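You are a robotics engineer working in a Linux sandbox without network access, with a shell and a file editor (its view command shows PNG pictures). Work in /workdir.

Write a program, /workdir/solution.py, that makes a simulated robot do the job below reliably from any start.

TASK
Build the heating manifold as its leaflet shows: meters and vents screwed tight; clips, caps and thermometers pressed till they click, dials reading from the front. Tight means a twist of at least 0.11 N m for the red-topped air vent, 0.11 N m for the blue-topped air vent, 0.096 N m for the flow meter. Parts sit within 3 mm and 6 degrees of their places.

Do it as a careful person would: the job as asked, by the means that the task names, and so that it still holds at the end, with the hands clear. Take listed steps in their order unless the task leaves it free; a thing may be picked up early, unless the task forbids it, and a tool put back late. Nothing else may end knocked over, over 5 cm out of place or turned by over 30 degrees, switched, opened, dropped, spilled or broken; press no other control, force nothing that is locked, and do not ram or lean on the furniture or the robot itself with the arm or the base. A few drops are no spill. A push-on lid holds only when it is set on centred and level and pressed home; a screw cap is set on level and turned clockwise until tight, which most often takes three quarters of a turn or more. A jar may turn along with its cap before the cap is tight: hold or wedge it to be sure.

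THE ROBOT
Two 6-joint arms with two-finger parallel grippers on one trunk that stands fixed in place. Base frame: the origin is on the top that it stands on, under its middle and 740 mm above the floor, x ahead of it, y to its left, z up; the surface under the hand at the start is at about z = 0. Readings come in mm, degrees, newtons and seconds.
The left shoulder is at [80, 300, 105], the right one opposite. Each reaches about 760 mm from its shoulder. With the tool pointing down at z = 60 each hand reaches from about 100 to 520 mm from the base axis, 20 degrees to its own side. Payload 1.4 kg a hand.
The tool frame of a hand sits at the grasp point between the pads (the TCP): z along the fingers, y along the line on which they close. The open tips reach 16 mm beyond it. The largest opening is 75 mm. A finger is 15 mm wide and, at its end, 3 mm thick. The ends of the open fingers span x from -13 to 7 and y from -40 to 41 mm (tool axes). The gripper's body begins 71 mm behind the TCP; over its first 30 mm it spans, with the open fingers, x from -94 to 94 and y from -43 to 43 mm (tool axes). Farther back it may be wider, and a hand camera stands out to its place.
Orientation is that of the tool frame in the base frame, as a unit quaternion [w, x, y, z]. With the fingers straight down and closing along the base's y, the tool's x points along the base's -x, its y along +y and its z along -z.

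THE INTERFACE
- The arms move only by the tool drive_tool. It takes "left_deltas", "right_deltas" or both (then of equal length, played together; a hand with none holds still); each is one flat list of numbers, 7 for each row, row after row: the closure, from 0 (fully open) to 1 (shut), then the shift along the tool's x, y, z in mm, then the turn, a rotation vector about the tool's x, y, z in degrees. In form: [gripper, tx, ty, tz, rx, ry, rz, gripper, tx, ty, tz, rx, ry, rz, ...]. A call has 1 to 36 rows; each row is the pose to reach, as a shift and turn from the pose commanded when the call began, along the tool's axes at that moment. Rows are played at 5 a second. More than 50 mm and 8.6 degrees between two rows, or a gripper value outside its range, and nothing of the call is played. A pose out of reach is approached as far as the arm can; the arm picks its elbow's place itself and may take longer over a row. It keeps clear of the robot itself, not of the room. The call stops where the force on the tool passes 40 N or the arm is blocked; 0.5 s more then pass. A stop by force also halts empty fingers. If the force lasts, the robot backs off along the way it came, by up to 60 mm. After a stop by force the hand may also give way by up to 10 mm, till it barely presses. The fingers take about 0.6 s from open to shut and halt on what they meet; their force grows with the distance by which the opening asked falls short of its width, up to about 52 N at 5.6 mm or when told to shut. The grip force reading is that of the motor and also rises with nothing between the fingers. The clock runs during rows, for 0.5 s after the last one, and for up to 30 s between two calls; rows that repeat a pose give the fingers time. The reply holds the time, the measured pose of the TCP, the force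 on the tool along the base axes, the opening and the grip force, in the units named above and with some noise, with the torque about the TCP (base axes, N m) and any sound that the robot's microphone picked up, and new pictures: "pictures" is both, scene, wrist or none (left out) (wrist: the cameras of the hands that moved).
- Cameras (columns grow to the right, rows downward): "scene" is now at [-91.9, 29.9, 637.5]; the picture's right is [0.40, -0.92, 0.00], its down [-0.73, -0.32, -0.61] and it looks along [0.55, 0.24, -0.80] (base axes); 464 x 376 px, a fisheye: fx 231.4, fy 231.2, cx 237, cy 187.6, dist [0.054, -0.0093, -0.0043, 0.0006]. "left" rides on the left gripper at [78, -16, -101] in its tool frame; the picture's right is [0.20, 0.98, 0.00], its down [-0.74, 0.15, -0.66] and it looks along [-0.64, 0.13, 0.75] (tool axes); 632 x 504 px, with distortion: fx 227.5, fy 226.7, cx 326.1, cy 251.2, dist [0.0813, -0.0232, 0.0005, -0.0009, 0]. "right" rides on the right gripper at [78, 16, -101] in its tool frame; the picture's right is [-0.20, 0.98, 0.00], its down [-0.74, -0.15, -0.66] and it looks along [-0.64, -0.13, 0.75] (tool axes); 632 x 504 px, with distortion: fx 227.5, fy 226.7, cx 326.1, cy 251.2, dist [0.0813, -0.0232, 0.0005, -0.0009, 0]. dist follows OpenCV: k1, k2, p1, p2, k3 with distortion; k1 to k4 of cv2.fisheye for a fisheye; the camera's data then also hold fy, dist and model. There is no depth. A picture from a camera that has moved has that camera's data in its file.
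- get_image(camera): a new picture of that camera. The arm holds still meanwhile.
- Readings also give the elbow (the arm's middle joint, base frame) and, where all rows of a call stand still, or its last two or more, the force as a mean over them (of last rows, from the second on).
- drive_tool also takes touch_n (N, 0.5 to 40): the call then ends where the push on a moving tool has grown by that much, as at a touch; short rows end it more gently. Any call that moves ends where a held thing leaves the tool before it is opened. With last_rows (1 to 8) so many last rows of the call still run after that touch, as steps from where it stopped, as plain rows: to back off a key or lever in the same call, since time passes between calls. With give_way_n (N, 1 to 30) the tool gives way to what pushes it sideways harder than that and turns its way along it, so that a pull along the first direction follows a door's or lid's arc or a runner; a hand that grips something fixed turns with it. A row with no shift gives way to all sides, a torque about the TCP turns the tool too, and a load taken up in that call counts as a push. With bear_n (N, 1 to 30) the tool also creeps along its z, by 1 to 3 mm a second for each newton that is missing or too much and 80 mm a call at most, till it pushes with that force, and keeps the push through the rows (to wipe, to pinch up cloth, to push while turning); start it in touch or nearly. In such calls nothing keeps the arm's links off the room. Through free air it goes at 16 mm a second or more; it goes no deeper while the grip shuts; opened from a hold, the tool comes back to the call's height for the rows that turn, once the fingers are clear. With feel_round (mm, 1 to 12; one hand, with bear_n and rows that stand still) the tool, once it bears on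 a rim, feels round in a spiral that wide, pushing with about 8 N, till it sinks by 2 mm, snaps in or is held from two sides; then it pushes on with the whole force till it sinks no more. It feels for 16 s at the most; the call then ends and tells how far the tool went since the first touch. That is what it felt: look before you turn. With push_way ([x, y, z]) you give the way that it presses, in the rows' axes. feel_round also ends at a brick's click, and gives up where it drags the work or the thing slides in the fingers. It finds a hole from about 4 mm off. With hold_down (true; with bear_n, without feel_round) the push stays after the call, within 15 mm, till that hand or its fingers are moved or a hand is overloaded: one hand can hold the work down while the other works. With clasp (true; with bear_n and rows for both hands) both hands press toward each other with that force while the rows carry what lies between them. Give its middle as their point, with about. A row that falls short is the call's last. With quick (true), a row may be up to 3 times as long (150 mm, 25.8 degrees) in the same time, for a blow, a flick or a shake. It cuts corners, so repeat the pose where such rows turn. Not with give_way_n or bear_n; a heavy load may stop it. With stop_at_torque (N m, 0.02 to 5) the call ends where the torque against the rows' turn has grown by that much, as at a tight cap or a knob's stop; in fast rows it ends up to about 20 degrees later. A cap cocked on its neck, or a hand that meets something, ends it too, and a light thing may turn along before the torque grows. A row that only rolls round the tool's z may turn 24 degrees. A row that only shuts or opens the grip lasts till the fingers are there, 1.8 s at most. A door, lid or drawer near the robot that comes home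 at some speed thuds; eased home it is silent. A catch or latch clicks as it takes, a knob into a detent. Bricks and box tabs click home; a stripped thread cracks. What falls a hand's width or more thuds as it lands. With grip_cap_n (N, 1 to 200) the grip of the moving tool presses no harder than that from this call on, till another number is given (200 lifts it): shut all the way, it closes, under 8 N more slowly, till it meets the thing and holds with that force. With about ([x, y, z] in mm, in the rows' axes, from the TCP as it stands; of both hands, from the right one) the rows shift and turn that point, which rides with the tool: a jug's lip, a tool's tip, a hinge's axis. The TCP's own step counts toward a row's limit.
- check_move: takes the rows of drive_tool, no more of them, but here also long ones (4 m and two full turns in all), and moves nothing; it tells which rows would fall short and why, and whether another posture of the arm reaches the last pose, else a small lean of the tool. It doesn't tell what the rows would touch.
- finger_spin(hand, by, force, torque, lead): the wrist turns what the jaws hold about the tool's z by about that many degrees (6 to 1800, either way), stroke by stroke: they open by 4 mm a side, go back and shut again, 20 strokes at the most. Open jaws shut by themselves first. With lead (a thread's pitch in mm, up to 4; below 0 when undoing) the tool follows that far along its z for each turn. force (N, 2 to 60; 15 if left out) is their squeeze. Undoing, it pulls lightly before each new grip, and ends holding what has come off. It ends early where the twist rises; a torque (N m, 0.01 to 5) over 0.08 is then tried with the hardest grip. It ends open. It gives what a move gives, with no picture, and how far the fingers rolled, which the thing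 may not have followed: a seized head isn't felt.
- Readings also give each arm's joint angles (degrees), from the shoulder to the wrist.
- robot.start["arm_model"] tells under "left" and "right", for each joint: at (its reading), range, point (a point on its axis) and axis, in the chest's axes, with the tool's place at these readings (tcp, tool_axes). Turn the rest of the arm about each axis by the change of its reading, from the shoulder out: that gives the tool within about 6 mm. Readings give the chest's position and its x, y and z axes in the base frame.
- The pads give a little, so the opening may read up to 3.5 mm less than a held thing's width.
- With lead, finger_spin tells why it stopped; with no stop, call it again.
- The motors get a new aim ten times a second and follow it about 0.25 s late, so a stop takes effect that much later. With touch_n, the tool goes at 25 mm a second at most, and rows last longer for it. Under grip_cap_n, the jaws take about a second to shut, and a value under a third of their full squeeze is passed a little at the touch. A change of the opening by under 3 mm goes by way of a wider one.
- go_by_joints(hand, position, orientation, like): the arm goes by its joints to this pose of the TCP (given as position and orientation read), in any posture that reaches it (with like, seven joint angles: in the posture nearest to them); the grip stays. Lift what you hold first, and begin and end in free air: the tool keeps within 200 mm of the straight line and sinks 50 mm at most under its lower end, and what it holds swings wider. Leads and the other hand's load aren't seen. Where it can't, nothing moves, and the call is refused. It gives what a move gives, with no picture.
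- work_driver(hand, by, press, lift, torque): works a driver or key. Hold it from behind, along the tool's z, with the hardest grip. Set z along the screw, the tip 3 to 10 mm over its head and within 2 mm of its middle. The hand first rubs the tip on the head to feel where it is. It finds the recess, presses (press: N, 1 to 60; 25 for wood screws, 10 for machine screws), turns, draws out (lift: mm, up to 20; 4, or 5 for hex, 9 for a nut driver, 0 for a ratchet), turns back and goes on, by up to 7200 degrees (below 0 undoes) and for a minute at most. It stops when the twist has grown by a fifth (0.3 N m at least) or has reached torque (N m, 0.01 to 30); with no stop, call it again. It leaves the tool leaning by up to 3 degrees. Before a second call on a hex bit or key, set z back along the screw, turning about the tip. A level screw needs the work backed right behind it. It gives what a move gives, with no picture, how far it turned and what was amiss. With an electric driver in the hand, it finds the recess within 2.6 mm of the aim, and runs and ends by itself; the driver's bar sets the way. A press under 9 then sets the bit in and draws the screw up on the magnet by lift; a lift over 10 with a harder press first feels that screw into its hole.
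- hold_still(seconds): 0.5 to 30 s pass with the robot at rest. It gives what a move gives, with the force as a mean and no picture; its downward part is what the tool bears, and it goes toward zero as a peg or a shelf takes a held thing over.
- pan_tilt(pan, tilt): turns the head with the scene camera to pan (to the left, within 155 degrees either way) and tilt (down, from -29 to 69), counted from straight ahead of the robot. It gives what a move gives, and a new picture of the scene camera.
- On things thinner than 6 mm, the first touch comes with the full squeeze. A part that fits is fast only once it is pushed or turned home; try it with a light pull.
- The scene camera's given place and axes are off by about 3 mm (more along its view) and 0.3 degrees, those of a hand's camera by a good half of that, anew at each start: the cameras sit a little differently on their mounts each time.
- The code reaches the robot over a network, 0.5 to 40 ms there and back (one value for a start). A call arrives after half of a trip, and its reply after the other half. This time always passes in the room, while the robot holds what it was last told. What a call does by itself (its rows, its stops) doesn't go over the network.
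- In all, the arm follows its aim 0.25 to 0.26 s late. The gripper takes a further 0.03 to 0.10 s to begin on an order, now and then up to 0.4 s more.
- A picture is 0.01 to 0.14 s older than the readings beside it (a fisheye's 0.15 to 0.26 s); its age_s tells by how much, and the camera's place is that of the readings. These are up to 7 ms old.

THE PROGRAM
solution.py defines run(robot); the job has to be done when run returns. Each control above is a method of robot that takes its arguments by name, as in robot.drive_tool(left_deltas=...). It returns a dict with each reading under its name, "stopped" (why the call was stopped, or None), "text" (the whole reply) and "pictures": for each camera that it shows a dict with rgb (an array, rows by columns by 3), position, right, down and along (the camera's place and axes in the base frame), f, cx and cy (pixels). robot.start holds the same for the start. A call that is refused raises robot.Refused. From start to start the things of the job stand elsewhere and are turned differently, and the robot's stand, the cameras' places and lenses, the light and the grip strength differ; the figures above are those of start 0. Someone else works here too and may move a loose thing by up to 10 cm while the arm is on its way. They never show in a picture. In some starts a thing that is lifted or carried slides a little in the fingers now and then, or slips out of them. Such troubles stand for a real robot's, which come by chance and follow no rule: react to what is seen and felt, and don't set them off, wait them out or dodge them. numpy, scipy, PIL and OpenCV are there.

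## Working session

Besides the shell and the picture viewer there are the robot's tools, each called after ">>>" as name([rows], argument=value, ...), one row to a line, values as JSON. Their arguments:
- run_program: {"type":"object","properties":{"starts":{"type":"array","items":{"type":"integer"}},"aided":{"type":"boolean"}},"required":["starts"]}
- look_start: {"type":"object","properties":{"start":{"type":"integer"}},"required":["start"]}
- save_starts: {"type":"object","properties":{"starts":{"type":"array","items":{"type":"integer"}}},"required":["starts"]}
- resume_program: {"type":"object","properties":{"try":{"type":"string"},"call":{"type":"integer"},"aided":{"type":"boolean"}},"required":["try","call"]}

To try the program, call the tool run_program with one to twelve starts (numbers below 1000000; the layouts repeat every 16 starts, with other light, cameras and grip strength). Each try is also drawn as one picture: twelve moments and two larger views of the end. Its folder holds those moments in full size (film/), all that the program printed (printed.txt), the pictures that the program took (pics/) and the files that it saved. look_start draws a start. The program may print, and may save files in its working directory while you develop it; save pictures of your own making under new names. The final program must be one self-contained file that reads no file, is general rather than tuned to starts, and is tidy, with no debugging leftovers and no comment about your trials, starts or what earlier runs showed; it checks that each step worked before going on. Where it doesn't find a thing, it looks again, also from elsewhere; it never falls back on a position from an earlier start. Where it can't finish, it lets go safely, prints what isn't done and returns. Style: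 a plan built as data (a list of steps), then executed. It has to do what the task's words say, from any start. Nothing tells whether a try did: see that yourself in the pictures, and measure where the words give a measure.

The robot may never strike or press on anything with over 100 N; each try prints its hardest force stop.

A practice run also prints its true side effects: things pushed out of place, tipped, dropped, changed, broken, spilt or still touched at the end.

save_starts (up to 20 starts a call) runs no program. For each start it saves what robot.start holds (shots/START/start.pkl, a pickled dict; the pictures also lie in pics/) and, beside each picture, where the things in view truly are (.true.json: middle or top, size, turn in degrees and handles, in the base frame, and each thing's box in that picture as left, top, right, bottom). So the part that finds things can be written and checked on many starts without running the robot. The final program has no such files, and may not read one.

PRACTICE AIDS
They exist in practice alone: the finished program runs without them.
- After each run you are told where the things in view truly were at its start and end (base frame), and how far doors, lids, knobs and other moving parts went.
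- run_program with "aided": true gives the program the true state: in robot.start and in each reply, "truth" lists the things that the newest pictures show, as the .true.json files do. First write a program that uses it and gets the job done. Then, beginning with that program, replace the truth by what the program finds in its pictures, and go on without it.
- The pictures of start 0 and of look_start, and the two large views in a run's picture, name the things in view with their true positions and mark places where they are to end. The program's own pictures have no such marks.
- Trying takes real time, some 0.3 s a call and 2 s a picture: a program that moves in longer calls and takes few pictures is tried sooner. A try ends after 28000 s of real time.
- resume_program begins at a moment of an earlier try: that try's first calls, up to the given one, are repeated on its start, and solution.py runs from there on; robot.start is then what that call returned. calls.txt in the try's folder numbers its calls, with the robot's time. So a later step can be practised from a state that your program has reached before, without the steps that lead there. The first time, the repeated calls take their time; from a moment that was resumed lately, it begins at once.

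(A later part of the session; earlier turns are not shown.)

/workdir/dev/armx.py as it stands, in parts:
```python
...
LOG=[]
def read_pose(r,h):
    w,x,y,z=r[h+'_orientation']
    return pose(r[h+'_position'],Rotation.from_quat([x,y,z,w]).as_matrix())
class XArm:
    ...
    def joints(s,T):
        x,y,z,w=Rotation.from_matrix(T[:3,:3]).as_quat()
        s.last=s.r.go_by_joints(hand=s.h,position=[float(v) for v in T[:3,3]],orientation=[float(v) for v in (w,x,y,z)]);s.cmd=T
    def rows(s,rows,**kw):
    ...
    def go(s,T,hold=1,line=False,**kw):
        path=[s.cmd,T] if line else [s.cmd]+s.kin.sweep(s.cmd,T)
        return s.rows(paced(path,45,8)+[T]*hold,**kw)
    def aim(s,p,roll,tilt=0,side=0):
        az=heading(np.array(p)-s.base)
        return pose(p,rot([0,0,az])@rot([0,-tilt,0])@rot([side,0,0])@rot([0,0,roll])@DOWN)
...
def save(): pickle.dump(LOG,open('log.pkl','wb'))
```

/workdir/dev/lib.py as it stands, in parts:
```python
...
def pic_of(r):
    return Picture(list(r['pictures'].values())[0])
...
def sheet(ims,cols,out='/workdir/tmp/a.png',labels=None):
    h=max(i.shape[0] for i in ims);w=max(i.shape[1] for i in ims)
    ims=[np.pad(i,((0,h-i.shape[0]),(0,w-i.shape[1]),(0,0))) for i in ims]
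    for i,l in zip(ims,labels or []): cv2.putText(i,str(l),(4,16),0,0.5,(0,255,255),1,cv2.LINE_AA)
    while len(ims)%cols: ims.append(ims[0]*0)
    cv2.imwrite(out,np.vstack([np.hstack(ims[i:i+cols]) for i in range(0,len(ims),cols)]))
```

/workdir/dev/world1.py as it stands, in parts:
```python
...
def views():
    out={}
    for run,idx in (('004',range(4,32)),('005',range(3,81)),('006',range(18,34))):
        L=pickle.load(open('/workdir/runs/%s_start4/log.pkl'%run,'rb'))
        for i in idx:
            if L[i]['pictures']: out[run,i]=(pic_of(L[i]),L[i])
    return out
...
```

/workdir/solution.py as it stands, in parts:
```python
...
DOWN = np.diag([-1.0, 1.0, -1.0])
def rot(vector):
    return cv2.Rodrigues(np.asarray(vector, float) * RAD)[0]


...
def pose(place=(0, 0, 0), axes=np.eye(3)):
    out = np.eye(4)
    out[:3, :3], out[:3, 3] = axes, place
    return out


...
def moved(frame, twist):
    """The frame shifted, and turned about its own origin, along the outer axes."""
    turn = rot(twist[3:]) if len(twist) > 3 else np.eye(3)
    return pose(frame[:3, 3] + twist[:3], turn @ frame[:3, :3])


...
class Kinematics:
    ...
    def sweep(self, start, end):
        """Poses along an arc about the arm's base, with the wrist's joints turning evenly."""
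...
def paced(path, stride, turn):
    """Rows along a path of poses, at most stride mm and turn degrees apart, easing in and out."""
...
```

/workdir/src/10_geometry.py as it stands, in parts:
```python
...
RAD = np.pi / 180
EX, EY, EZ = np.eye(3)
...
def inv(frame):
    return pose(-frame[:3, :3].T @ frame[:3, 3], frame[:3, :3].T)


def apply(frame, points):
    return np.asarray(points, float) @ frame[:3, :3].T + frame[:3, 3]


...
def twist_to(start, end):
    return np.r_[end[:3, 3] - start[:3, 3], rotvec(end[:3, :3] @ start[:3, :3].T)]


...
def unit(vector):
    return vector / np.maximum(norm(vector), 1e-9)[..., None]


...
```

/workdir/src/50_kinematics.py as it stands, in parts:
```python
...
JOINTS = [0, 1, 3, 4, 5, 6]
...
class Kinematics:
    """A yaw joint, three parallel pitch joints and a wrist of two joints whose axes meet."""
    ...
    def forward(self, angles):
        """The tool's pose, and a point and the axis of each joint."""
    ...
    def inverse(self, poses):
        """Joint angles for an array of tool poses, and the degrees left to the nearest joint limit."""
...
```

```bash
cd /workdir && export OMP_NUM_THREADS=1 OPENBLAS_NUM_THREADS=1 && cat > dev/err1.py <<'EOF'
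from world1 import *
exec(open('dev/armx.py').read())
V=views();G,P=pickle.load(open('tmp/world4.pkl','rb'))
start=pickle.load(open('shots/4/start.pkl','rb'))
D={}
for h in ('left','right'):
    K=Kinematics(start,h);rows=[];prev=None
    for k,(p,r) in V.items():
        if r['hand']!=h: continue
        q=np.array(r[h+'_joint angles'])[JOINTS];T,pts,ax=K.forward(q);Tr=read_pose(r,h)
        S=np.diag([3,3,3,1,1,1.]);Si=np.linalg.inv(S);info=Si@P['i',k]@Si
        rows.append(dict(k=k,q=q,T=Tr,pts=pts,ax=ax,given=p.given,true=P[k],info=info,dq=q-(prev if prev is not None else q),f=r[h+'_wrist_force'],fk=twist_to(T,Tr)));prev=q
    D[h]=rows
pickle.dump(D,open('tmp/err.pkl','wb'))
for h in D:
    for r in D[h][::2]:
        e=twist_to(r['given'],r['true']);c=r['given'][:3,3]
        J=np.c_[np.cross(r['ax'],c-r['pts'])*RAD,r['ax']].T
        print(h,r['k'],r['q'].round(0),np.linalg.solve(J,e).round(1),np.sqrt(np.diag(np.linalg.inv(r['info']+1e-3*np.eye(6)))).round(2),r['fk'].round(1))
EOF
python dev/err1.py | cut -c1-190
```

```text
left ('004', 4) [-23.  20.  76.  84.  90. -23.] [-0.  -2.8  3.2 -3.   1.9 -2.7] [0.24 0.18 0.16 0.04 0.07 0.03] [ 0.4 -0.1 -0.2 -0.1 -0.  -0. ]
left ('004', 6) [-19.  33.  60.  84.  90. -19.] [ 0.1 -3.5  4.9 -4.   1.8 -2.6] [0.26 0.2  0.18 0.05 0.09 0.04] [ 0.4 -0.2  0.4  0.1 -0.1 -0.1]
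left ('004', 8) [-18.  15.  89.  76.  90. -63.] [ 0.5 -2.7  2.7 -2.9  1.7 -2.5] [0.14 0.06 0.09 0.01 0.04 0.01] [ 0.1  0.  -0.2  0.   0.  -0. ]
left ('004', 10) [ -19.   -8.  113.   74.   90. -104.] [ 0.5 -2.8  1.7 -1.8  1.5 -2.4] [0.16 0.08 0.13 0.02 0.04 0.02] [-0.   0.3  0.2 -0.  -0.   0.1]
left ('004', 12) [-29.  22.  80.  79.  90.  15.] [ 0.1 -2.8  3.2 -3.   1.8 -2.9] [0.17 0.18 0.1  0.06 0.05 0.02] [ 0.2  0.3 -0.2  0.   0.1 -0. ]
left ('004', 14) [-42.   3. 102.  75.  90.  48.] [-0.5 -2.5  2.1 -2.   1.9 -3.5] [0.2  0.24 0.13 0.08 0.06 0.03] [ 0.4 -0.1  0.  -0.   0.   0.1]
left ('004', 16) [-12.   6. 102.  72.  90.  49.] [ 0.5 -2.7  2.2 -2.1  1.9 -2.2] [0.25 0.21 0.16 0.06 0.06 0.03] [ 0.2  0.   0.4  0.  -0.  -0.1]
left ('004', 18) [-3. 25. 77. 78. 90. -3.] [ 0.7 -2.8  3.3 -3.1  2.  -2. ] [0.21 0.14 0.09 0.03 0.07 0.02] [ 0.2  0.2 -0.2 -0.   0.1  0. ]
left ('004', 20) [23. 20. 78. 82. 90. 22.] [ 1.6 -2.2  2.3 -2.7  2.3 -1.2] [0.16 0.09 0.09 0.02 0.04 0.01] [ 0.3 -0.1  0.4  0.  -0.1 -0. ]
left ('004', 22) [34. 24. 77. 79. 90. 34.] [ 1.7 -1.8  1.9 -2.7  2.4 -1. ] [0.13 0.1  0.09 0.02 0.04 0.01] [ 0.3 -0.  -0.1 -0.1  0.1  0.1]
left ('004', 24) [ 26.  11. 105.  64.  90.  27.] [ 2.  -2.   1.6 -2.3  2.3 -0.9] [0.08 0.08 0.08 0.01 0.03 0.01] [-0.  -0.2 -0.1  0.   0.1 -0.1]
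left ('004', 26) [ 28.  22.  93.  65.  90. -17.] [ 1.6 -1.8  1.8 -2.8  2.3 -1. ] [0.12 0.06 0.07 0.01 0.04 0.01] [-0.5  0.   0.2 -0.   0.1 -0.1]
left ('004', 28) [ 34.  26.  85.  69.  90. -56.] [ 2.  -1.7  1.8 -2.9  2.2 -0.9] [0.15 0.08 0.12 0.03 0.04 0.02] [ 0.5 -0.1  0.5 -0.1 -0.1  0. ]
left ('004', 30) [ 49.  26.  78.  76.  90. -80.] [ 2.1 -0.9  0.8 -2.6  2.2 -0.7] [0.18 0.13 0.09 0.03 0.04 0.02] [ 0.1  0.5  0.2 -0.1  0.  -0. ]
left ('005', 55) [ 41.  34.  51.  80.  81. -86.] [ 1.7 -2.1  2.8 -3.6  2.6 -0.9] [0.35 0.23 0.24 0.05 0.07 0.03] [-0.1  0.2  0.2 -0.   0.   0.1]
left ('005', 57) [25. 23. 75. 78. 98. 96.] [ 1.7 -2.   2.3 -2.3  2.3 -1. ] [0.28 0.16 0.23 0.04 0.06 0.03] [ 0.1  0.4 -0.3  0.1  0.1 -0.1]
left ('005', 59) [35. 28. 72. 63. 94. 33.] [ 1.6 -1.9  2.4 -2.7  2.7 -1.2] [0.19 0.13 0.15 0.02 0.06 0.02] [ 0.3 -0.3  0.1 -0.  -0.  -0. ]
left ('005', 61) [44. 34. 49. 83. 88. 12.] [ 1.8 -2.   2.8 -3.3  2.9 -1.1] [0.23 0.15 0.13 0.03 0.05 0.02] [-0.1 -0.3 -0.3  0.1 -0.  -0.1]
left ('005', 63) [ 45.  15.  85.  80. 113. -66.] [ 2.3 -0.8  0.4 -1.5  2.  -0.2] [0.4  0.23 0.12 0.04 0.08 0.03] [-0.1  0.3  0.  -0.  -0.   0. ]
left ('005', 65) [23.  8. 91. 52. 87. 48.] [ 1.9 -2.3  2.  -2.1  2.9 -1.4] [0.35 0.15 0.26 0.03 0.1  0.02] [ 0.2  0.1  0.2  0.  -0.1  0. ]
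left ('005', 67) [36. 30. 58. 82. 86. -8.] [ 1.9 -2.1  2.6 -3.2  2.6 -1.1] [0.23 0.13 0.13 0.03 0.05 0.01] [ 0.4 -0.   0.4  0.   0.   0. ]
left ('005', 69) [ 21. -18. 113.  64. 104.   5.] [ 2.6 -2.3  0.9 -0.8  3.  -0.3] [0.14 0.13 0.15 0.02 0.04 0.02] [ 0.1  0.4  0.4  0.1 -0.1 -0. ]
left ('005', 71) [ 22.  11.  92.  52. 101. -10.] [ 1.6 -2.2  2.  -2.1  2.6 -1.3] [0.26 0.14 0.23 0.02 0.09 0.02] [ 0.1  0.1  0.2  0.1 -0.1  0. ]
left ('005', 73) [ 46.  12.  88.  75.  90. -70.] [ 2.3 -1.3  0.9 -2.5  2.3 -0.4] [0.28 0.18 0.19 0.05 0.06 0.02] [ 0.1 -0.  -0.   0.   0.1  0. ]
left ('005', 75) [24. 22. 69. 81. 90. 88.] [ 1.7 -2.3  2.7 -2.7  2.6 -1.1] [0.36 0.19 0.2  0.04 0.07 0.02] [ 0.8  0.2  0.2 -0.1 -0.1  0. ]
left ('005', 77) [ 50.  29.  66.  78.  86. -81.] [ 1.9 -1.2  1.3 -2.9  2.4 -0.8] [0.21 0.14 0.12 0.04 0.05 0.02] [ 0.  -0.1 -0.1 -0.1 -0.   0. ]
left ('005', 79) [24. 22. 81. 66. 99. 42.] [ 1.5 -2.2  2.4 -2.4  2.4 -1.2] [0.2  0.11 0.14 0.02 0.06 0.02] [ 0.1 -0.2 -0.4  0.1  0.1 -0.1]
left ('006', 25) [  4. -13. 118.  42. 137.  49.] [ 1.9 -2.5  1.2  0.3  2.5 -0.6] [0.21 0.14 0.22 0.06 0.04 0.05] [ 0.4  0.1  0.5  0.  -0.2 -0. ]
left ('006', 27) [  7. -12. 115.  73. 145.  86.] [ 2.  -2.   1.   1.1  1.7  0.8] [0.23 0.17 0.21 0.06 0.04 0.05] [ 0.1  0.  -0.1 -0.1  0.2 -0.1]
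left ('006', 29) [ 20. -22. 136.  13.  74. -12.] [ 1.9 -3.   1.5 -1.4  3.6 -1.5] [0.27 0.11 0.19 0.03 0.05 0.04] [ 0.  -0.   0.4  0.  -0.1 -0. ]
left ('006', 31) [ 28. -19. 136.   9. 105.  10.] [ 2.8 -2.5  1.  -0.6  3.9 -1.2] [0.12 0.11 0.19 0.02 0.06 0.02] [ 0.4  0.2  0.1 -0.   0.  -0.1]
left ('006', 33) [ 37.  12. 105.   4.  92.   1.] [ 2.2 -1.8  1.9 -2.4  3.6 -2. ] [0.52 0.22 0.38 0.05 0.1  0.09] [-0.1 -0.1  0.3 -0.  -0.  -0.1]
right ('005', 3) [-12.   4.  98.  78.  90.   0.] [-1.7  0.5 -1.   0.4 -2.9  0.9] [0.23 0.21 0.2  0.05 0.06 0.03] [ 0.   0.1  0.1  0.  -0.  -0. ]
right ('005', 5) [ 24.   5. 105.  70.  90.   0.] [-1.6 -0.  -0.3  0.3 -2.2  1. ] [0.13 0.09 0.09 0.02 0.04 0.01] [ 0.1  0.2  0.  -0.1 -0.  -0.1]
right ('005', 7) [ 36.  -7. 117.  70.  90. -79.] [-1.1 -0.4  0.2  0.3 -2.1  1.6] [0.13 0.07 0.09 0.02 0.03 0.02] [-0.  -0.   0.  -0.1  0.1  0. ]
right ('005', 9) [31. 10. 99. 70. 90. 35.] [-1.8 -0.2  0.1  0.2 -2.   0.8] [0.14 0.12 0.09 0.03 0.04 0.01] [ 0.1  0.   0.1  0.  -0.1 -0. ]
right ('005', 11) [ 22.  24.  82.  75.  90. -54.] [-1.2  0.5 -1.1  1.  -2.3  1.5] [0.16 0.07 0.08 0.02 0.04 0.02] [ 0.5  0.2  0.5  0.  -0.1 -0.1]
right ('005', 13) [14. 43. 51. 82. 90.  0.] [-1.2  1.3 -2.9  1.9 -2.4  1.2] [0.22 0.16 0.11 0.04 0.08 0.02] [ 0.3 -0.   0.1  0.  -0.1 -0.1]
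right ('005', 15) [23. 43. 54. 76. 89. 84.] [-1.3 -0.3  0.1  0.4 -2.2  0.9] [0.25 0.16 0.19 0.05 0.07 0.02] [ 0.2 -0.1 -0.3  0.   0.  -0. ]
right ('005', 17) [ 27.   6. 106.  38.  90.  -0.] [-1.3 -0.5  0.3  0.6 -2.6  0.8] [0.13 0.1  0.13 0.02 0.05 0.02] [ 0.5 -0.1  0.6  0.  -0.1  0. ]
right ('005', 19) [ 46.  -8. 118.  70.  90. -37.] [-1.3 -0.2  0.2  0.2 -2.   1.3] [0.14 0.08 0.15 0.02 0.04 0.02] [ 0.1  0.1 -0.1  0.  -0.1 -0. ]
right ('005', 21) [ 32. -12. 121.  71.  90.  50.] [-2.2 -0.2  0.1  0.1 -2.   0.1] [0.14 0.21 0.18 0.04 0.04 0.03] [ 0.  -0.3 -0.1 -0.1  0.1 -0.1]
right ('005', 23) [68. 24. 90. 66. 90.  0.] [-1.2 -0.1  0.7  0.1 -1.7  1.3] [0.12 0.13 0.21 0.03 0.05 0.02] [ 0.2  0.2  0.3  0.   0.  -0. ]
right ('005', 25) [ 74.  20. 104.  56.  90. -63.] [-0.8 -0.3  1.3 -0.1 -1.5  1.7] [0.17 0.07 0.13 0.02 0.07 0.02] [0.  0.3 0.1 0.  0.  0. ]
right ('005', 27) [67. 22. 83. 74. 90.  0.] [-1.2 -0.1  0.7  0.  -1.7  1.4] [0.14 0.15 0.21 0.03 0.05 0.02] [-0.  0.  0. -0.  0. -0.]
right ('005', 29) [ 60.  40.  51.  66.  92. -82.] [-0.8 -0.5  1.5  0.  -1.9  1.4] [0.25 0.16 0.18 0.04 0.06 0.03] [ 0.1  0.2 -0.  -0.  -0.  -0.1]
right ('005', 31) [47. 25. 80. 61. 85. 68.] [-1.6 -0.6  1.1  0.1 -1.9  0.7] [0.13 0.09 0.09 0.02 0.04 0.01] [ 0.1  0.4  0.3  0.1  0.  -0. ]
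right ('005', 33) [ 50.  45.  43.  80.  88. -42.] [-0.7  0.4 -0.6  0.9 -1.8  1.5] [0.25 0.08 0.09 0.02 0.06 0.02] [-0.2  0.2 -0.  -0.1  0.   0.1]
right ('005', 35) [ 47.  38.  52.  83.  74. -79.] [-0.8  0.1 -0.1  0.8 -1.9  1.4] [0.23 0.11 0.24 0.04 0.06 0.03] [-0.   0.3  0.2  0.1 -0.   0.1]
right ('005', 37) [ 55.  31.  64.  85.  95. -51.] [-0.7  0.1  0.2  0.2 -2.   1.7] [0.29 0.13 0.16 0.03 0.06 0.02] [ 0.2 -0.2 -0.1 -0.1 -0.   0. ]
right ('005', 39) [57. 52. 31. 76. 82. 72.] [-1.4 -1.   2.8 -0.7 -1.9  0.8] [0.14 0.1  0.11 0.01 0.04 0.01] [ 0.6 -0.1 -0.  -0.  -0.  -0. ]
right ('005', 41) [47. 46. 34. 72. 96.  3.] [-0.9  0.2 -0.3  0.8 -2.1  1.1] [0.27 0.14 0.16 0.03 0.07 0.02] [ 0.3  0.2  0.4 -0.   0.  -0.1]
right ('005', 43) [ 60.  57.  33.  56.  99. -68.] [-0.9 -1.5  3.4 -0.9 -2.3  0.9] [0.19 0.11 0.23 0.05 0.06 0.03] [ 0.5 -0.2 -0.4 -0.1 -0.  -0. ]
right ('005', 45) [ 59.  56.  28.  58. 103.  -5.] [-0.8 -0.1  0.7  0.6 -1.9  1. ] [0.26 0.1  0.25 0.05 0.06 0.05] [ 0.1  0.5  0.7  0.1 -0.1  0. ]
right ('005', 47) [41. 33. 58. 66. 81. 80.] [-1.3 -0.5  0.9  0.3 -2.1  0.7] [0.26 0.12 0.09 0.02 0.05 0.02] [ 0.3  0.4  0.5  0.  -0.2 -0. ]
right ('005', 49) [39. 42. 49. 77. 94. 40.] [-1.1  0.2 -0.4  0.7 -2.1  1. ] [0.24 0.13 0.13 0.03 0.07 0.02] [ 0.3 -0.3  0.1  0.1 -0.1 -0.1]
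right ('005', 51) [ 44.  40.  48.  67.  88. -18.] [-0.8 -0.  -0.1  0.7 -2.   1.2] [0.23 0.1  0.13 0.03 0.06 0.02] [ 0.3 -0.1 -0.6  0.   0.  -0.1]
right ('005', 53) [ 65.  36.  62.  81.  97. -25.] [-0.6  0.1  0.6  0.  -1.7  1.7] [0.26 0.12 0.23 0.03 0.07 0.03] [-0.1  0.2  0.1  0.  -0.1 -0. ]
right ('006', 19) [ 25. -16. 131.   5.  86.  -2.] [-1.8 -1.1  0.7  1.  -3.3  0.8] [0.19 0.11 0.22 0.02 0.07 0.03] [ 0.4  0.2  0.3 -0.  -0.  -0.1]
right ('006', 21) [ 45. -26. 139.   6.  90.  -0.] [-1.8 -1.5  1.1  0.9 -3.2  0.5] [0.12 0.08 0.11 0.02 0.03 0.02] [ 0.3 -0.3  0.3  0.  -0.  -0. ]
right ('006', 23) [ 35. -52. 148.  26.  73. -10.] [-2.6 -1.   0.4  1.4 -4.1 -0. ] [0.13 0.07 0.13 0.02 0.03 0.02] [-0.   0.2  0.1 -0.1 -0.1  0. ]
```

```bash
cd /workdir && export OMP_NUM_THREADS=1 OPENBLAS_NUM_THREADS=1 && cat > dev/err2.py <<'EOF'
from lib import *
D=pickle.load(open('tmp/err.pkl','rb'))
def tw(axis,point,c): return np.r_[np.cross(axis,c-point)*RAD,axis]
def feats(r):
    c=r['given'][:3,3];ax,pts,T,q=r['ax'],r['pts'],r['T'],r['q'];F={}
    J=[tw(a,p,c) for a,p in zip(ax,pts)]
    for i in range(6):
        F['o%d'%i]=J[i],2
        F['s%d'%i]=J[i]*np.sin(q[i]*RAD),1;F['c%d'%i]=J[i]*np.cos(q[i]*RAD),1;F['l%d'%i]=J[i]*q[i]/90,1
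        F['S%d'%i]=J[i]*np.sin(2*q[i]*RAD),1;F['C%d'%i]=J[i]*np.cos(2*q[i]*RAD),1
        F['d%d'%i]=J[i]*np.sign(r['dq'][i]),.3
        grip=apply(T,[-25,0,-110])
        masses=[(pts[2],1.0,1),(pts[3],0.8,2),(grip,1.0,5)]
        tau=sum(m*9.81e-3*ax[i]@np.cross(p-pts[i],-EZ) for p,m,l in masses if l>=i)
        F['g%d'%i]=J[i]*tau,1;F['b%d'%i]=J[i]*np.tanh(tau/.05),.3
    for i,a in enumerate(np.eye(3)):
        F['bt%d'%i]=np.r_[a,0,0,0],5;F['br%d'%i]=tw(a,pts[0]*[1,1,0],c),1
        F['mt%d'%i]=np.r_[T[:3,i],0,0,0],3;F['mr%d'%i]=tw(T[:3,i],c,c),1
    for i in (1,2,3):
        d=unit(pts[i+1]-pts[i]);n=np.cross(ax[1],d)
        F['len%d'%i]=np.r_[d,0,0,0],3;F['tw%d'%i]=tw(d,pts[i],c),1;F['tn%d'%i]=tw(n,pts[i],c),1
    rad=np.cross(ax[1],EZ)
    F['rad']=np.r_[rad,0,0,0],3;F['lat']=np.r_[ax[1],0,0,0],3;F['trad']=tw(rad,pts[1],c),1
    F['w45']=tw(np.cross(ax[4],ax[5]),pts[4],c),1
    return F
def solve(rows,names):
    H=np.diag([1/rows[0]['F'][n][1]**2 for n in names]);b=np.zeros(len(names));out=[]
    for r in rows:
        A=np.array([r['F'][n][0] for n in names]).T;H=H+A.T@r['W']@A;b+=A.T@r['W']@r['e'];out.append(A)
    x=np.linalg.solve(H,b);res=np.array([r['e']-A@x for r,A in zip(rows,out)])
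    return x,res,sum(v@r['W']@v for v,r in zip(res,rows))/len(rows)/6
if __name__=='__main__':
  for h in D:
    rows=D[h]
    for r in rows:
        r['F']=feats(r);r['e']=twist_to(r['given'],r['true'])
        r['W']=np.linalg.inv(4*np.linalg.inv(r['info']+1e-3*np.eye(6))+np.diag([.3,.3,.3,.05,.05,.05])**2)
    names=['o%d'%i for i in range(6)]+['mt0','mt1','mt2','mr0','mr1','mr2']
    print(h,'start',solve(rows,names)[2])
    for it in range(12):
        best=min((solve(rows,names+[n])[2],n) for n in rows[0]['F'] if n not in names);names.append(best[1])
        x,res,c=solve(rows,names);print(best[1],round(c,2),res.std(0))
    print(dict(zip(names,x.round(2).tolist())))
EOF
python dev/err2.py
```

```text
left start 43.59524278341465
bt0 9.89 [1.5  0.91 0.47 0.24 0.17 0.15]
bt1 3.55 [0.54 0.64 0.52 0.2  0.12 0.15]
d0 2.44 [0.45 0.44 0.49 0.2  0.12 0.09]
br1 1.47 [0.4  0.55 0.43 0.13 0.12 0.09]
bt2 1.13 [0.34 0.48 0.47 0.13 0.12 0.09]
d4 1.03 [0.33 0.48 0.45 0.12 0.11 0.08]
c1 0.96 [0.32 0.47 0.42 0.12 0.11 0.08]
g3 0.88 [0.32 0.43 0.38 0.11 0.08 0.08]
g1 0.8 [0.33 0.4  0.32 0.1  0.08 0.08]
g4 0.67 [0.32 0.4  0.25 0.07 0.07 0.08]
br0 0.64 [0.31 0.4  0.24 0.07 0.06 0.08]
g5 0.62 [0.31 0.39 0.23 0.07 0.06 0.07]
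{'o0': 0.39, 'o1': -0.03, 'o2': -0.41, 'o3': -2.01, 'o4': 1.91, 'o5': -2.18, 'mt0': 0.08, 'mt1': 1.35, 'mt2': -2.16, 'mr0': -0.21, 'mr1': -0.01, 'mr2': 0.26, 'bt0': -9.83, 'bt1': -4.3, 'd0': -0.12, 'br1': -0.47, 'bt2': -2.28, 'd4': -0.04, 'c1': -0.03, 'g3': 0.36, 'g1': 0.05, 'g4': 0.68, 'br0': -0.05, 'g5': 0.89}
right start 18.409201006862258
br1 12.59 [1.51 1.36 0.88 0.18 0.28 0.18]
bt1 8.02 [0.84 1.32 1.07 0.16 0.23 0.16]
bt0 3.44 [0.83 0.64 0.49 0.15 0.2  0.14]
d0 2.35 [0.65 0.46 0.47 0.15 0.2  0.09]
l2 1.8 [0.6  0.39 0.42 0.12 0.17 0.09]
g2 1.41 [0.54 0.36 0.42 0.1  0.13 0.09]
g4 1.24 [0.53 0.35 0.38 0.09 0.11 0.09]
g3 1.18 [0.52 0.35 0.33 0.09 0.1  0.09]
d5 1.12 [0.52 0.36 0.32 0.08 0.1  0.08]
s1 1.07 [0.48 0.36 0.33 0.08 0.09 0.09]
d4 1.04 [0.48 0.36 0.33 0.08 0.08 0.08]
bt2 1.01 [0.46 0.35 0.33 0.07 0.08 0.08]
{'o0': -0.73, 'o1': 0.49, 'o2': 0.64, 'o3': -0.51, 'o4': -2.76, 'o5': 1.29, 'mt0': -2.29, 'mt1': 0.34, 'mt2': -4.26, 'mr0': -0.04, 'mr1': 0.04, 'mr2': 0.43, 'br1': -1.27, 'bt1': -4.05, 'bt0': 5.58, 'd0': -0.11, 'l2': -0.14, 'g2': 0.16, 'g4': 0.93, 'g3': 0.23, 'd5': -0.04, 's1': 0.29, 'd4': -0.04, 'bt2': -1.15}
```

```bash
cd /workdir && export OMP_NUM_THREADS=1 OPENBLAS_NUM_THREADS=1
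python - <<'EOF'
import sys;sys.path.insert(0,'dev')
from lib import *
L=pickle.load(open('runs/006_start4/log.pkl','rb'))
ims=[]
for i in (27,35,39,43):
    p=pic_of(L[i]);im=(255*(p.rgb[170:,:,::-1]/255.)**0.55).astype(np.uint8);ims.append(cv2.resize(im,None,fx=1.25,fy=1.25,interpolation=cv2.INTER_CUBIC));print(i,L[i]['hand'],L[i]['left_gripper_width'])
for i in (6,10):
    p=pic_of(L[i]);im=(255*(p.rgb[:334,:,::-1]/255.)**0.55).astype(np.uint8)[::-1,::-1];ims.append(cv2.resize(im,None,fx=1.25,fy=1.25,interpolation=cv2.INTER_CUBIC))
sheet(ims,2)
EOF
```

```text
27 left 74.9
35 left 60.1
39 left 29.9
43 left 0.3
```

View /workdir/tmp/a.png

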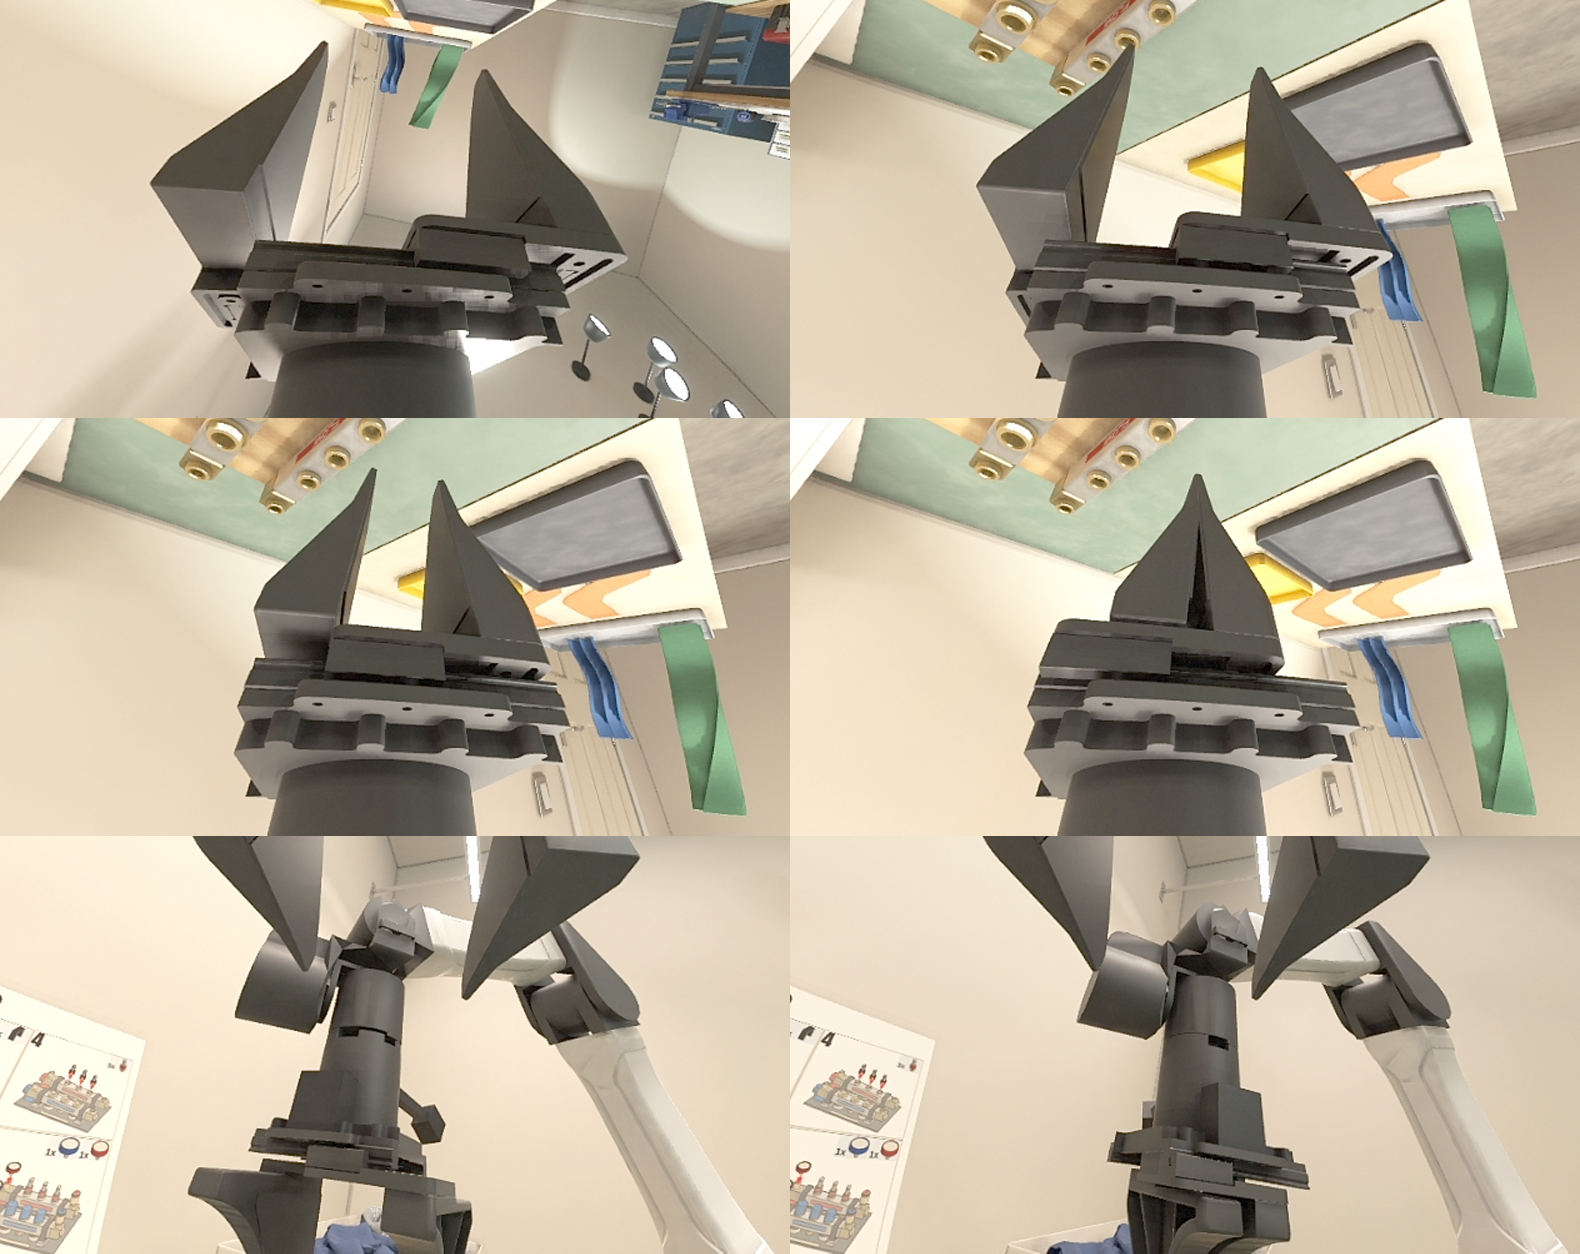

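```bash
cd /workdir && export OMP_NUM_THREADS=1 OPENBLAS_NUM_THREADS=1 && cat > dev/lag1.py <<'EOF'
from lib import *
exec(open('dev/armx.py').read())
start=pickle.load(open('shots/4/start.pkl','rb'))
L=pickle.load(open('runs/005_start4/log.pkl','rb'))
for h in ('right',):
    K=Kinematics(start,h);prev=None
    for i,r in enumerate(L):
        if r['hand']!=h or 'cmd' not in r: continue
        qc=K.inverse(r['cmd'])[0];qr=K.inverse(read_pose(r,h))[0]
        if prev is not None: print(i,(qc-prev).round(0),(qc-qr).round(2),twist_to(read_pose(r,h),r['cmd'])[:3].round(1),r[h+'_wrist_force'],r[h+'_torque'])
        prev=qc
print(L[10]['text']); print(L[10].keys())
EOF
python dev/lag1.py
```

```text
4 [28.  1. -1.  0. -0. -0.] [ 0.47  0.36 -0.35  0.24  0.2   0.3 ] [0.1 1.8 0. ] [1.7, -0.2, 1.0] [0.0, -0.02, -0.04]
5 [ 7.  0.  9. -9. -0. -0.] [-0.06  0.34  0.19 -0.33 -0.16 -0.13] [ 0.4  0.3 -2.3] [-0.5, 0.2, 0.5] [-0.01, 0.05, 0.02]
6 [  6.  -2.   3.  -0.  -0. -39.] [ 0.27 -0.41  0.34 -0.17  0.1  -0.41] [-0.8  0.3  0.3] [0.7, 0.4, 0.3] [0.0, 0.0, -0.02]
7 [  6. -10.  10.   0.  -0. -41.] [ 0.14 -0.58  0.34  0.14 -0.04 -0.31] [-1.8 -0.5  0.7] [1.9, 0.3, 0.4] [0.02, -0.01, -0.03]
8 [-21.   2.  -1.  -0.   0. 149.] [-0.22 -0.36  0.31 -0.03 -0.08  0.06] [-0.9 -0.9  0.1] [-2.6, 0.6, -0.1] [0.0, 0.04, -0.03]
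9 [ 16.  17. -17.   1.   0. -35.] [ 0.21  0.48 -0.56  0.56  0.1  -0.27] [-0.3  0.5  0.2] [3.1, 1.3, -0.6] [0.0, 0.04, 0.07]
10 [-15.  18. -24.   6.   0. -35.] [ 0.17 -0.2   0.38 -0.09 -0.13  0.21] [-1.6  1.2 -0.3] [-6.5, -2.3, -1.2] [0.05, -0.11, -0.07]
11 [  6.  -5.   7.  -2.  -0. -54.] [ 0.07 -0.28  0.09  0.08 -0.03 -0.29] [-0.6  0.2  1.3] [7.9, 2.3, 2.1] [0.01, 0.05, -0.05]
12 [ -6.  -0.   0.  -0.  -0. 128.] [ 0.12 -0.51  0.25 -0.07  0.16  0.61] [-0.5  0.3  1.9] [0.1, -0.5, -0.6] [-0.01, -0.03, 0.02]
13 [ -2.  20. -32.   8.   0. -73.] [-0.15  0.48 -0.69  0.47 -0.07 -0.41] [ 0.6 -1.1 -0.5] [-3.3, -0.4, -1.3] [-0.01, -0.02, -0.03]
14 [ 16.   7. -12.  -1.   0. -18.] [ 0.09  0.1   0.21 -0.16  0.3  -0.17] [ 0.2 -0.2 -1.6] [-3.3, -1.4, -1.0] [0.01, -0.05, -0.03]
15 [ -7.  -8.  16.  -6.  -1. 103.] [-0.18 -0.36 -0.18  0.06 -0.14  0.02] [ 1.  -0.8  3.8] [0.2, 0.0, -0.4] [0.0, -0.02, 0.03]
16 [  12.   -8.   15.  -15.    2. -169.] [ 0.22 -0.67  0.65 -0.53  0.22 -0.4 ] [-0.6  1.   2.7] [2.5, 1.8, 0.8] [-0.02, 0.02, 0.0]
17 [ -9. -28.  37. -23.  -2.  84.] [-0.1  -0.18  0.01 -0.08 -0.1   0.16] [ 0.4 -0.1  1.2] [1.1, 1.0, 0.3] [-0.02, 0.03, 0.0]
18 [  4. -27.  25.  -3.   0.   0.] [ 0.31 -0.28  0.16  0.16 -0.06  0.1 ] [-2.   0.9  0. ] [0.5, 0.8, 0.4] [0.03, -0.04, -0.03]
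19 [ 15.  13. -14.  36.  -0. -37.] [ 0.04  0.39 -0.45  0.4  -0.03 -0.49] [0.5 0.4 0.7] [-0.3, -0.5, -0.7] [0.03, -0.02, -0.01]
20 [  9. -12.   8.   4.  -0.  -2.] [ 0.64 -0.13  0.2   0.18  0.09 -0.01] [-1.9 -0.2 -0.3] [0.5, 1.0, 0.1] [0.0, -0.05, -0.05]
21 [-23.   7.  -4.  -3.   0.  89.] [-0.19 -0.27  0.22 -0.2   0.06  0.13] [ 0.4 -0.6 -0.2] [0.0, -0.2, 0.3] [0.0, -0.05, 0.04]
22 [ 36.  35. -39.   3.   0. -50.] [ 0.05  0.35 -0.55  0.39 -0.13 -0.48] [0.  0.8 0.4] [-0.7, -1.7, -0.5] [0.03, 0.01, 0.0]
23 [ 0.  1.  8. -9.  0.  0.] [ 0.06 -0.03  0.76 -0.63 -0.06 -0.31] [-0.7 -0.9 -3. ] [0.4, -0.1, 0.7] [0.0, -0.01, 0.0]
24 [ 0.  2.  5. -7.  0.  0.] [-0.   -0.19  1.09 -0.8  -0.06 -0.22] [-0.9 -2.2 -3.3] [-0.7, 0.2, 1.1] [-0.01, 0.03, -0.04]
25 [  7.  -5.   8.  -2.  -0. -63.] [ 0.26 -0.36  0.13 -0.25 -0.18 -0.34] [-1.5  1.7  1.2] [-0.9, -1.8, 0.0] [-0.05, -0.02, -0.04]
26 [-15. -19.  27. -33.  -4. 125.] [ 0.31  0.72  1.16  1.59 -2.22  0.98] [-14.8  -7.9 -10.8] [2.9, 0.6, 4.3] [-0.17, -0.05, 0.11]
27 [  9.  22. -48.  51.   4. -62.] [ 0.24  0.29 -0.36  0.43  0.32 -0.14] [-0.4 -0.1  0.1] [-1.0, -2.2, -0.1] [0.0, 0.04, 0.0]
28 [-30.  -6.  12. -28.  -6.  89.] [-0.15 -0.36  0.28 -0.37  0.    0.19] [ 1.1 -0.7  1.6] [-1.6, -0.8, -0.5] [-0.03, -0.05, 0.02]
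29 [  23.   24.  -44.   20.    8. -171.] [ 0.18 -0.46  0.08 -0.07  0.2  -0.3 ] [-0.9  0.6  3.9] [1.6, 2.4, 0.7] [-0.01, 0.02, -0.02]
30 [-29. -26.  34. -12.  -1. 142.] [-0.09 -0.18 -0.08  0.05 -0.25  0.46] [0.1 0.3 1.9] [5.8, 4.1, 3.5] [-0.07, 0.06, 0.07]
31 [16. 10. -5.  7. -5.  8.] [ 0.2   0.4  -0.21  0.04  0.02  0.16] [-0.6  1.5 -1.8] [-1.2, -1.7, -0.7] [0.0, 0.0, 0.05]
32 [   6.    3.  -18.   14.    4. -159.] [-0.06 -0.72  0.35 -0.16 -0.   -0.21] [-0.3 -1.1  3.8] [1.1, 0.9, 0.1] [0.0, 0.03, 0.0]
33 [ -4.  18. -19.   6.  -2.  49.] [-0.19  0.23 -0.05  0.14 -0.16  0.03] [ 0.5 -1.1 -1.6] [-3.1, -2.5, -1.7] [0.0, 0.02, 0.04]
34 [  3.   0.  -4. -20. -14.  65.] [ 0.19 -0.12 -0.75  0.51 -0.04  0.31] [-2.   0.9  4.7] [0.4, 0.7, 0.1] [0.0, -0.02, 0.02]
35 [  -6.   -8.   14.   23.    0. -102.] [ 0.06 -0.91  0.8  -0.22  0.12  0.16] [-1.6 -1.4  3.2] [2.6, 2.7, 0.9] [0.0, -0.02, -0.02]
36 [ 12.   2.  -4. -16.   8. 125.] [ 0.24 -0.23 -0.25  0.01  0.32  0.42] [-0.9  1.2  3.2] [1.5, 2.3, 0.5] [-0.02, 0.01, 0.03]
37 [ -4.  -9.  17.  17.  13. -98.] [-0.19 -0.46  0.39 -0.16  0.1  -0.24] [ 0.8 -1.7  1.4] [-1.4, -1.0, -1.6] [0.03, 0.05, 0.02]
38 [-5.  6. -6. -3. -3. 38.] [-0.18  0.66 -0.39  0.14 -0.21  0.25] [ 0.9  0.3 -2.8] [-0.4, -0.9, -0.4] [-0.02, -0.02, 0.02]
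39 [  8.  16. -28.  -5. -10.  86.] [ 0.12  0.14  0.19 -0.59 -0.12  0.48] [-0.2  2.5 -1.3] [1.3, 0.7, 1.0] [-0.03, -0.01, 0.04]
40 [  5.  -3.   5. -16.  20. -56.] [ 0.17 -0.25 -0.15 -0.1   0.27 -0.15] [-0.4  0.9  3.5] [5.1, 9.7, 4.4] [-0.06, 0.06, -0.02]
41 [-16.  -4.  -1.  12.  -6. -15.] [-0.31 -1.37  1.82 -0.63 -0.57 -0.58] [-0.9 -3.2  2.9] [1.3, 2.1, 0.2] [0.0, -0.02, -0.05]
42 [ 13.  -3.   6.   6. -16. -87.] [ 0.2  -0.16 -0.15  0.22 -0.12 -0.1 ] [-2.1  0.7  1.9] [1.4, 1.9, 1.5] [-0.03, 0.0, -0.03]
43 [  1.  15.  -9. -22.  19.  17.] [-0.02  0.62 -0.76  0.32  0.19  0.1 ] [ 0.9  0.2 -2. ] [-6.4, -12.1, -2.6] [0.05, -0.01, 0.11]
44 [ 14. -10.   3.  13.   6.  11.] [ 0.16 -0.68  0.24 -0.02  0.22  0.24] [-1.3 -0.8  5. ] [0.9, 0.0, -1.5] [0.02, 0.01, 0.01]
45 [-15.   8.  -7. -10.  -3.  52.] [-0.25 -0.61  0.77 -0.53 -0.18  0.46] [ 1.4 -0.9  2.2] [5.4, 9.5, 1.5] [-0.14, 0.02, 0.05]
46 [ -1. -26.  36.   9. -15.  93.] [ 0.09 -0.89  0.87 -0.33 -0.05  0.56] [-1.7 -1.1  2.8] [-0.2, 0.8, 0.1] [-0.01, -0.02, 0.02]
47 [-17.   2.  -6.  -2.  -6.  -9.] [-0.08 -0.21  0.39 -0.21 -0.2  -0.08] [-0.3 -0.5 -0. ] [0.2, 1.1, 0.1] [-0.01, -0.02, 0.03]
48 [ 19.   5. -14.  17.  22. -86.] [-0.01 -0.3  -0.16  0.02  0.05 -0.53] [ 0.5 -0.3  3. ] [1.0, 1.9, 1.8] [0.01, 0.02, -0.02]
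49 [-21.   4.   5.  -6.  -9.  47.] [-0.2   0.43 -0.46  0.18 -0.28  0.52] [ 1.2  0.3 -1.1] [-0.2, 0.1, 0.2] [-0.04, 0.02, 0.02]
50 [  9.   7. -14.  -4.  -5. -24.] [ 0.07  0.12  0.36 -0.33 -0.16 -0.34] [-0.3  0.8 -2.6] [5.6, 6.8, 3.0] [-0.04, 0.06, -0.06]
51 [ -4. -10.  13.  -6.  -2. -34.] [-0.01 -0.5  -0.02  0.07  0.01 -0.06] [-0.3 -0.5  4.2] [1.1, 0.4, 0.4] [-0.03, -0.01, -0.05]
52 [ 26.  18. -19.   5.  21. -38.] [ 0.2   1.19 -1.87  1.17  0.27 -0.01] [-1.   0.9 -1.8] [-0.7, -2.1, -1.3] [0.01, 0.04, -0.01]
53 [ -5. -22.  33.   9. -12.  31.] [-0.16 -0.27 -0.06  0.34 -0.47  0.11] [-0.9 -1.1  1.8] [1.6, 4.7, 0.3] [0.07, -0.05, -0.03]
54 [-126.  -31.   27.   -6.   -7.   25.] [-0.18 -0.13 -0.2   0.18 -0.16  0.06] [-0.5  0.   1.5] [1.9, -0.9, 0.8] [-0.03, 0.04, 0.02]
81 [109. -16.  18. -35.   0.  -0.] [ 0.24 -0.33  0.46 -0.5   0.09  0.07] [-1.   0.8  0. ] [0.9, 0.2, 1.1] [-0.03, 0.04, 0.04]
82 [ -7.   9. -13.  14.   0.   0.] [-0.28  0.21 -0.57  0.6   0.11  0.05] [ 1.1 -1.7  1.2] [-1.3, -1.1, -1.9] [0.02, -0.02, 0.02]
84 [  8.  -4.   6.  -2.   4. -54.] [ 0.05 -0.41  0.39 -0.27  0.1  -0.56] [-0.2 -0.6  0.7] [2.0, 0.3, 0.9] [0.0, 0.06, -0.03]
86 [  2.  -5.   8.  -3.   1. -38.] [ 0.2  -0.47  0.35 -0.13  0.24 -0.1 ] [-1.2 -0.6  0.9] [0.5, 0.8, 1.5] [-0.01, 0.05, -0.02]
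88 [-18.   5.  -8.   3. -10. 146.] [-0.15 -0.42  0.31 -0.1  -0.12  0.34] [-0.6 -0.9  0.9] [0.9, 0.7, 1.7] [-0.01, -0.02, 0.02]
90 [-2. -6.  8. -3. -1. 38.] [-0.2  -0.43  0.39 -0.16 -0.24  0.31] [-0.6 -1.   0.6] [0.7, 0.6, 1.0] [-0.05, 0.0, 0.03]
time: 25.6
left_position: [200.6, 561.3, 169.5]
left_orientation: [0.09, -0.51, 0.853, 0.056]
left_wrist_force: [0.1, 0.5, -0.6]
left_torque: [0.03, -0.06, 0.0]
left_gripper_width: 74.9
left_grasp_force: 0.0
left_joint angles: [-61.6, 4.5, 0.0, 88.8, 74.5, 90.2, 0.1]
left_elbow: [79.3, 336.3, 365.8]
right_position: [401.6, -201.2, 100.3]
right_orientation: [0.001, -0.143, 0.99, -0.001]
right_wrist_force: [-6.5, -2.3, -1.2]
right_torque: [0.05, -0.11, -0.07]
right_gripper_width: 75.0
right_grasp_force: 0.2
right_joint angles: [16.2, 28.8, 0.0, 74.0, 77.1, 90.1, -0.2]
right_elbow: [202.6, -259.1, 335.6]
right joints allow a turn about the tool's z of: [120.0, -120.0]
chest position: [-0.2, -0.1, 104.9]
chest axes: [[1.0, 0.0, 0.0], [0.0, 1.0, 0.0], [0.0, 0.0, 1.0]]
head pan, tilt: [-24.9, 55.0]
dict_keys(['stopped', 'text', 'time', 'left_position', 'left_orientation', 'left_wrist_force', 'left_torque', 'left_gripper_width', 'left_grasp_force', 'left_joint angles', 'left_elbow', 'right_position', 'right_orientation', 'right_wrist_force', 'right_torque', 'right_gripper_width', 'right_grasp_force', 'right_joint angles', 'right_elbow', "right joints allow a turn about the tool's z of", 'chest position', 'chest axes', 'head pan, tilt', 'pictures', 'cmd', 'hand'])
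```

```bash
cd /workdir && cat > dev/ex5.py <<'EOF'
def run(robot):
    L=XArm(robot,'left');R=XArm(robot,'right')
    L.joints(L.aim([250,450,190],0,12));R.joints(R.aim([250,-400,170],0,12))
    def show(T,A,**kw):
        if min(A.kin.inverse(np.array(A.kin.sweep(A.cmd,T)))[1])<0: print('no way',A.h,T[:3,3]);return
        A.go(T,**kw)
    show(pose([290,50,175],rot([0,0,-75])@rot([0,-100,0])@DOWN),L)
    for roll,g in ((0,0),(30,0),(60,0),(105,0),(105,1),(15,1),(-60,0)):
        R.grip=g;show(pose([300,-75,145],rot([0,0,roll])@DOWN),R,hold=4)
        r=robot.get_image(camera='left');r['hand']='left';r['other']=R.last;LOG.append(r)
    show(L.aim([250,450,190],0,12),L)
    R.grip=1;R.go(R.aim([300,-60,110],0,10),hold=2)
    def step(d,n=1,hold=0,**kw):
        a=read_pose(R.last,'right');T=moved(R.cmd,np.array(d,float))
        r=R.rows([moved(R.cmd,np.array(d,float)*(k+1)/n) for k in range(n)]+[T]*hold,**kw);b=read_pose(r,'right')
        print('step',d,kw,'moved',twist_to(a,b).round(1),'lag',twist_to(b,R.cmd).round(1),'F',r['right_wrist_force'],r['time'],r['stopped'])
        return r
    for k in range(3): step([0,0,0],hold=3)
    for ax in np.eye(3):
        for s in (1,1,1,1,1,1,-1,-1,-1,-1,-1,-1,3,-3,3,-3): step(list(ax*s))
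    for k in range(4):
        step([0,0,10]);step([1,0,-10],2)
    for k in range(4):
        step([0,0,10]);step([0,1,-10],2)
    R.go(R.aim([200,-60,40],0,10),hold=2)
    for tn in (2,5,10):
        r=step([0,0,-40],10,touch_n=tn);print(r['text'][:400])
        step([0,0,0],hold=2);step([0,0,-2],hold=2);step([0,0,-2],hold=2);step([0,0,-2],hold=2);step([0,0,30],2,hold=2)
    step([0,0,-40],10,touch_n=3)
    for bn in (5,15,28):
        r=step([0,0,0],hold=8,bear_n=bn);print(r['text'][:400],r['text'][-300:]);step([0,0,0],hold=2)
    step([0,0,30],2,hold=2)
    R.go(R.aim([250,-60,140],0,10),hold=2)
    T=R.aim([250,-400,170],0,12);t=R.last['time'];r=R.rows(paced([R.cmd]+R.kin.sweep(R.cmd,T),90,16)+[T],quick=True);print('quick',r['time']-t,twist_to(read_pose(r,'right'),T).round(1),r['stopped'])
    save();print('end')
EOF
cat src/*.py dev/armx.py dev/ex5.py > solution.py
```

```text
(no output)
```

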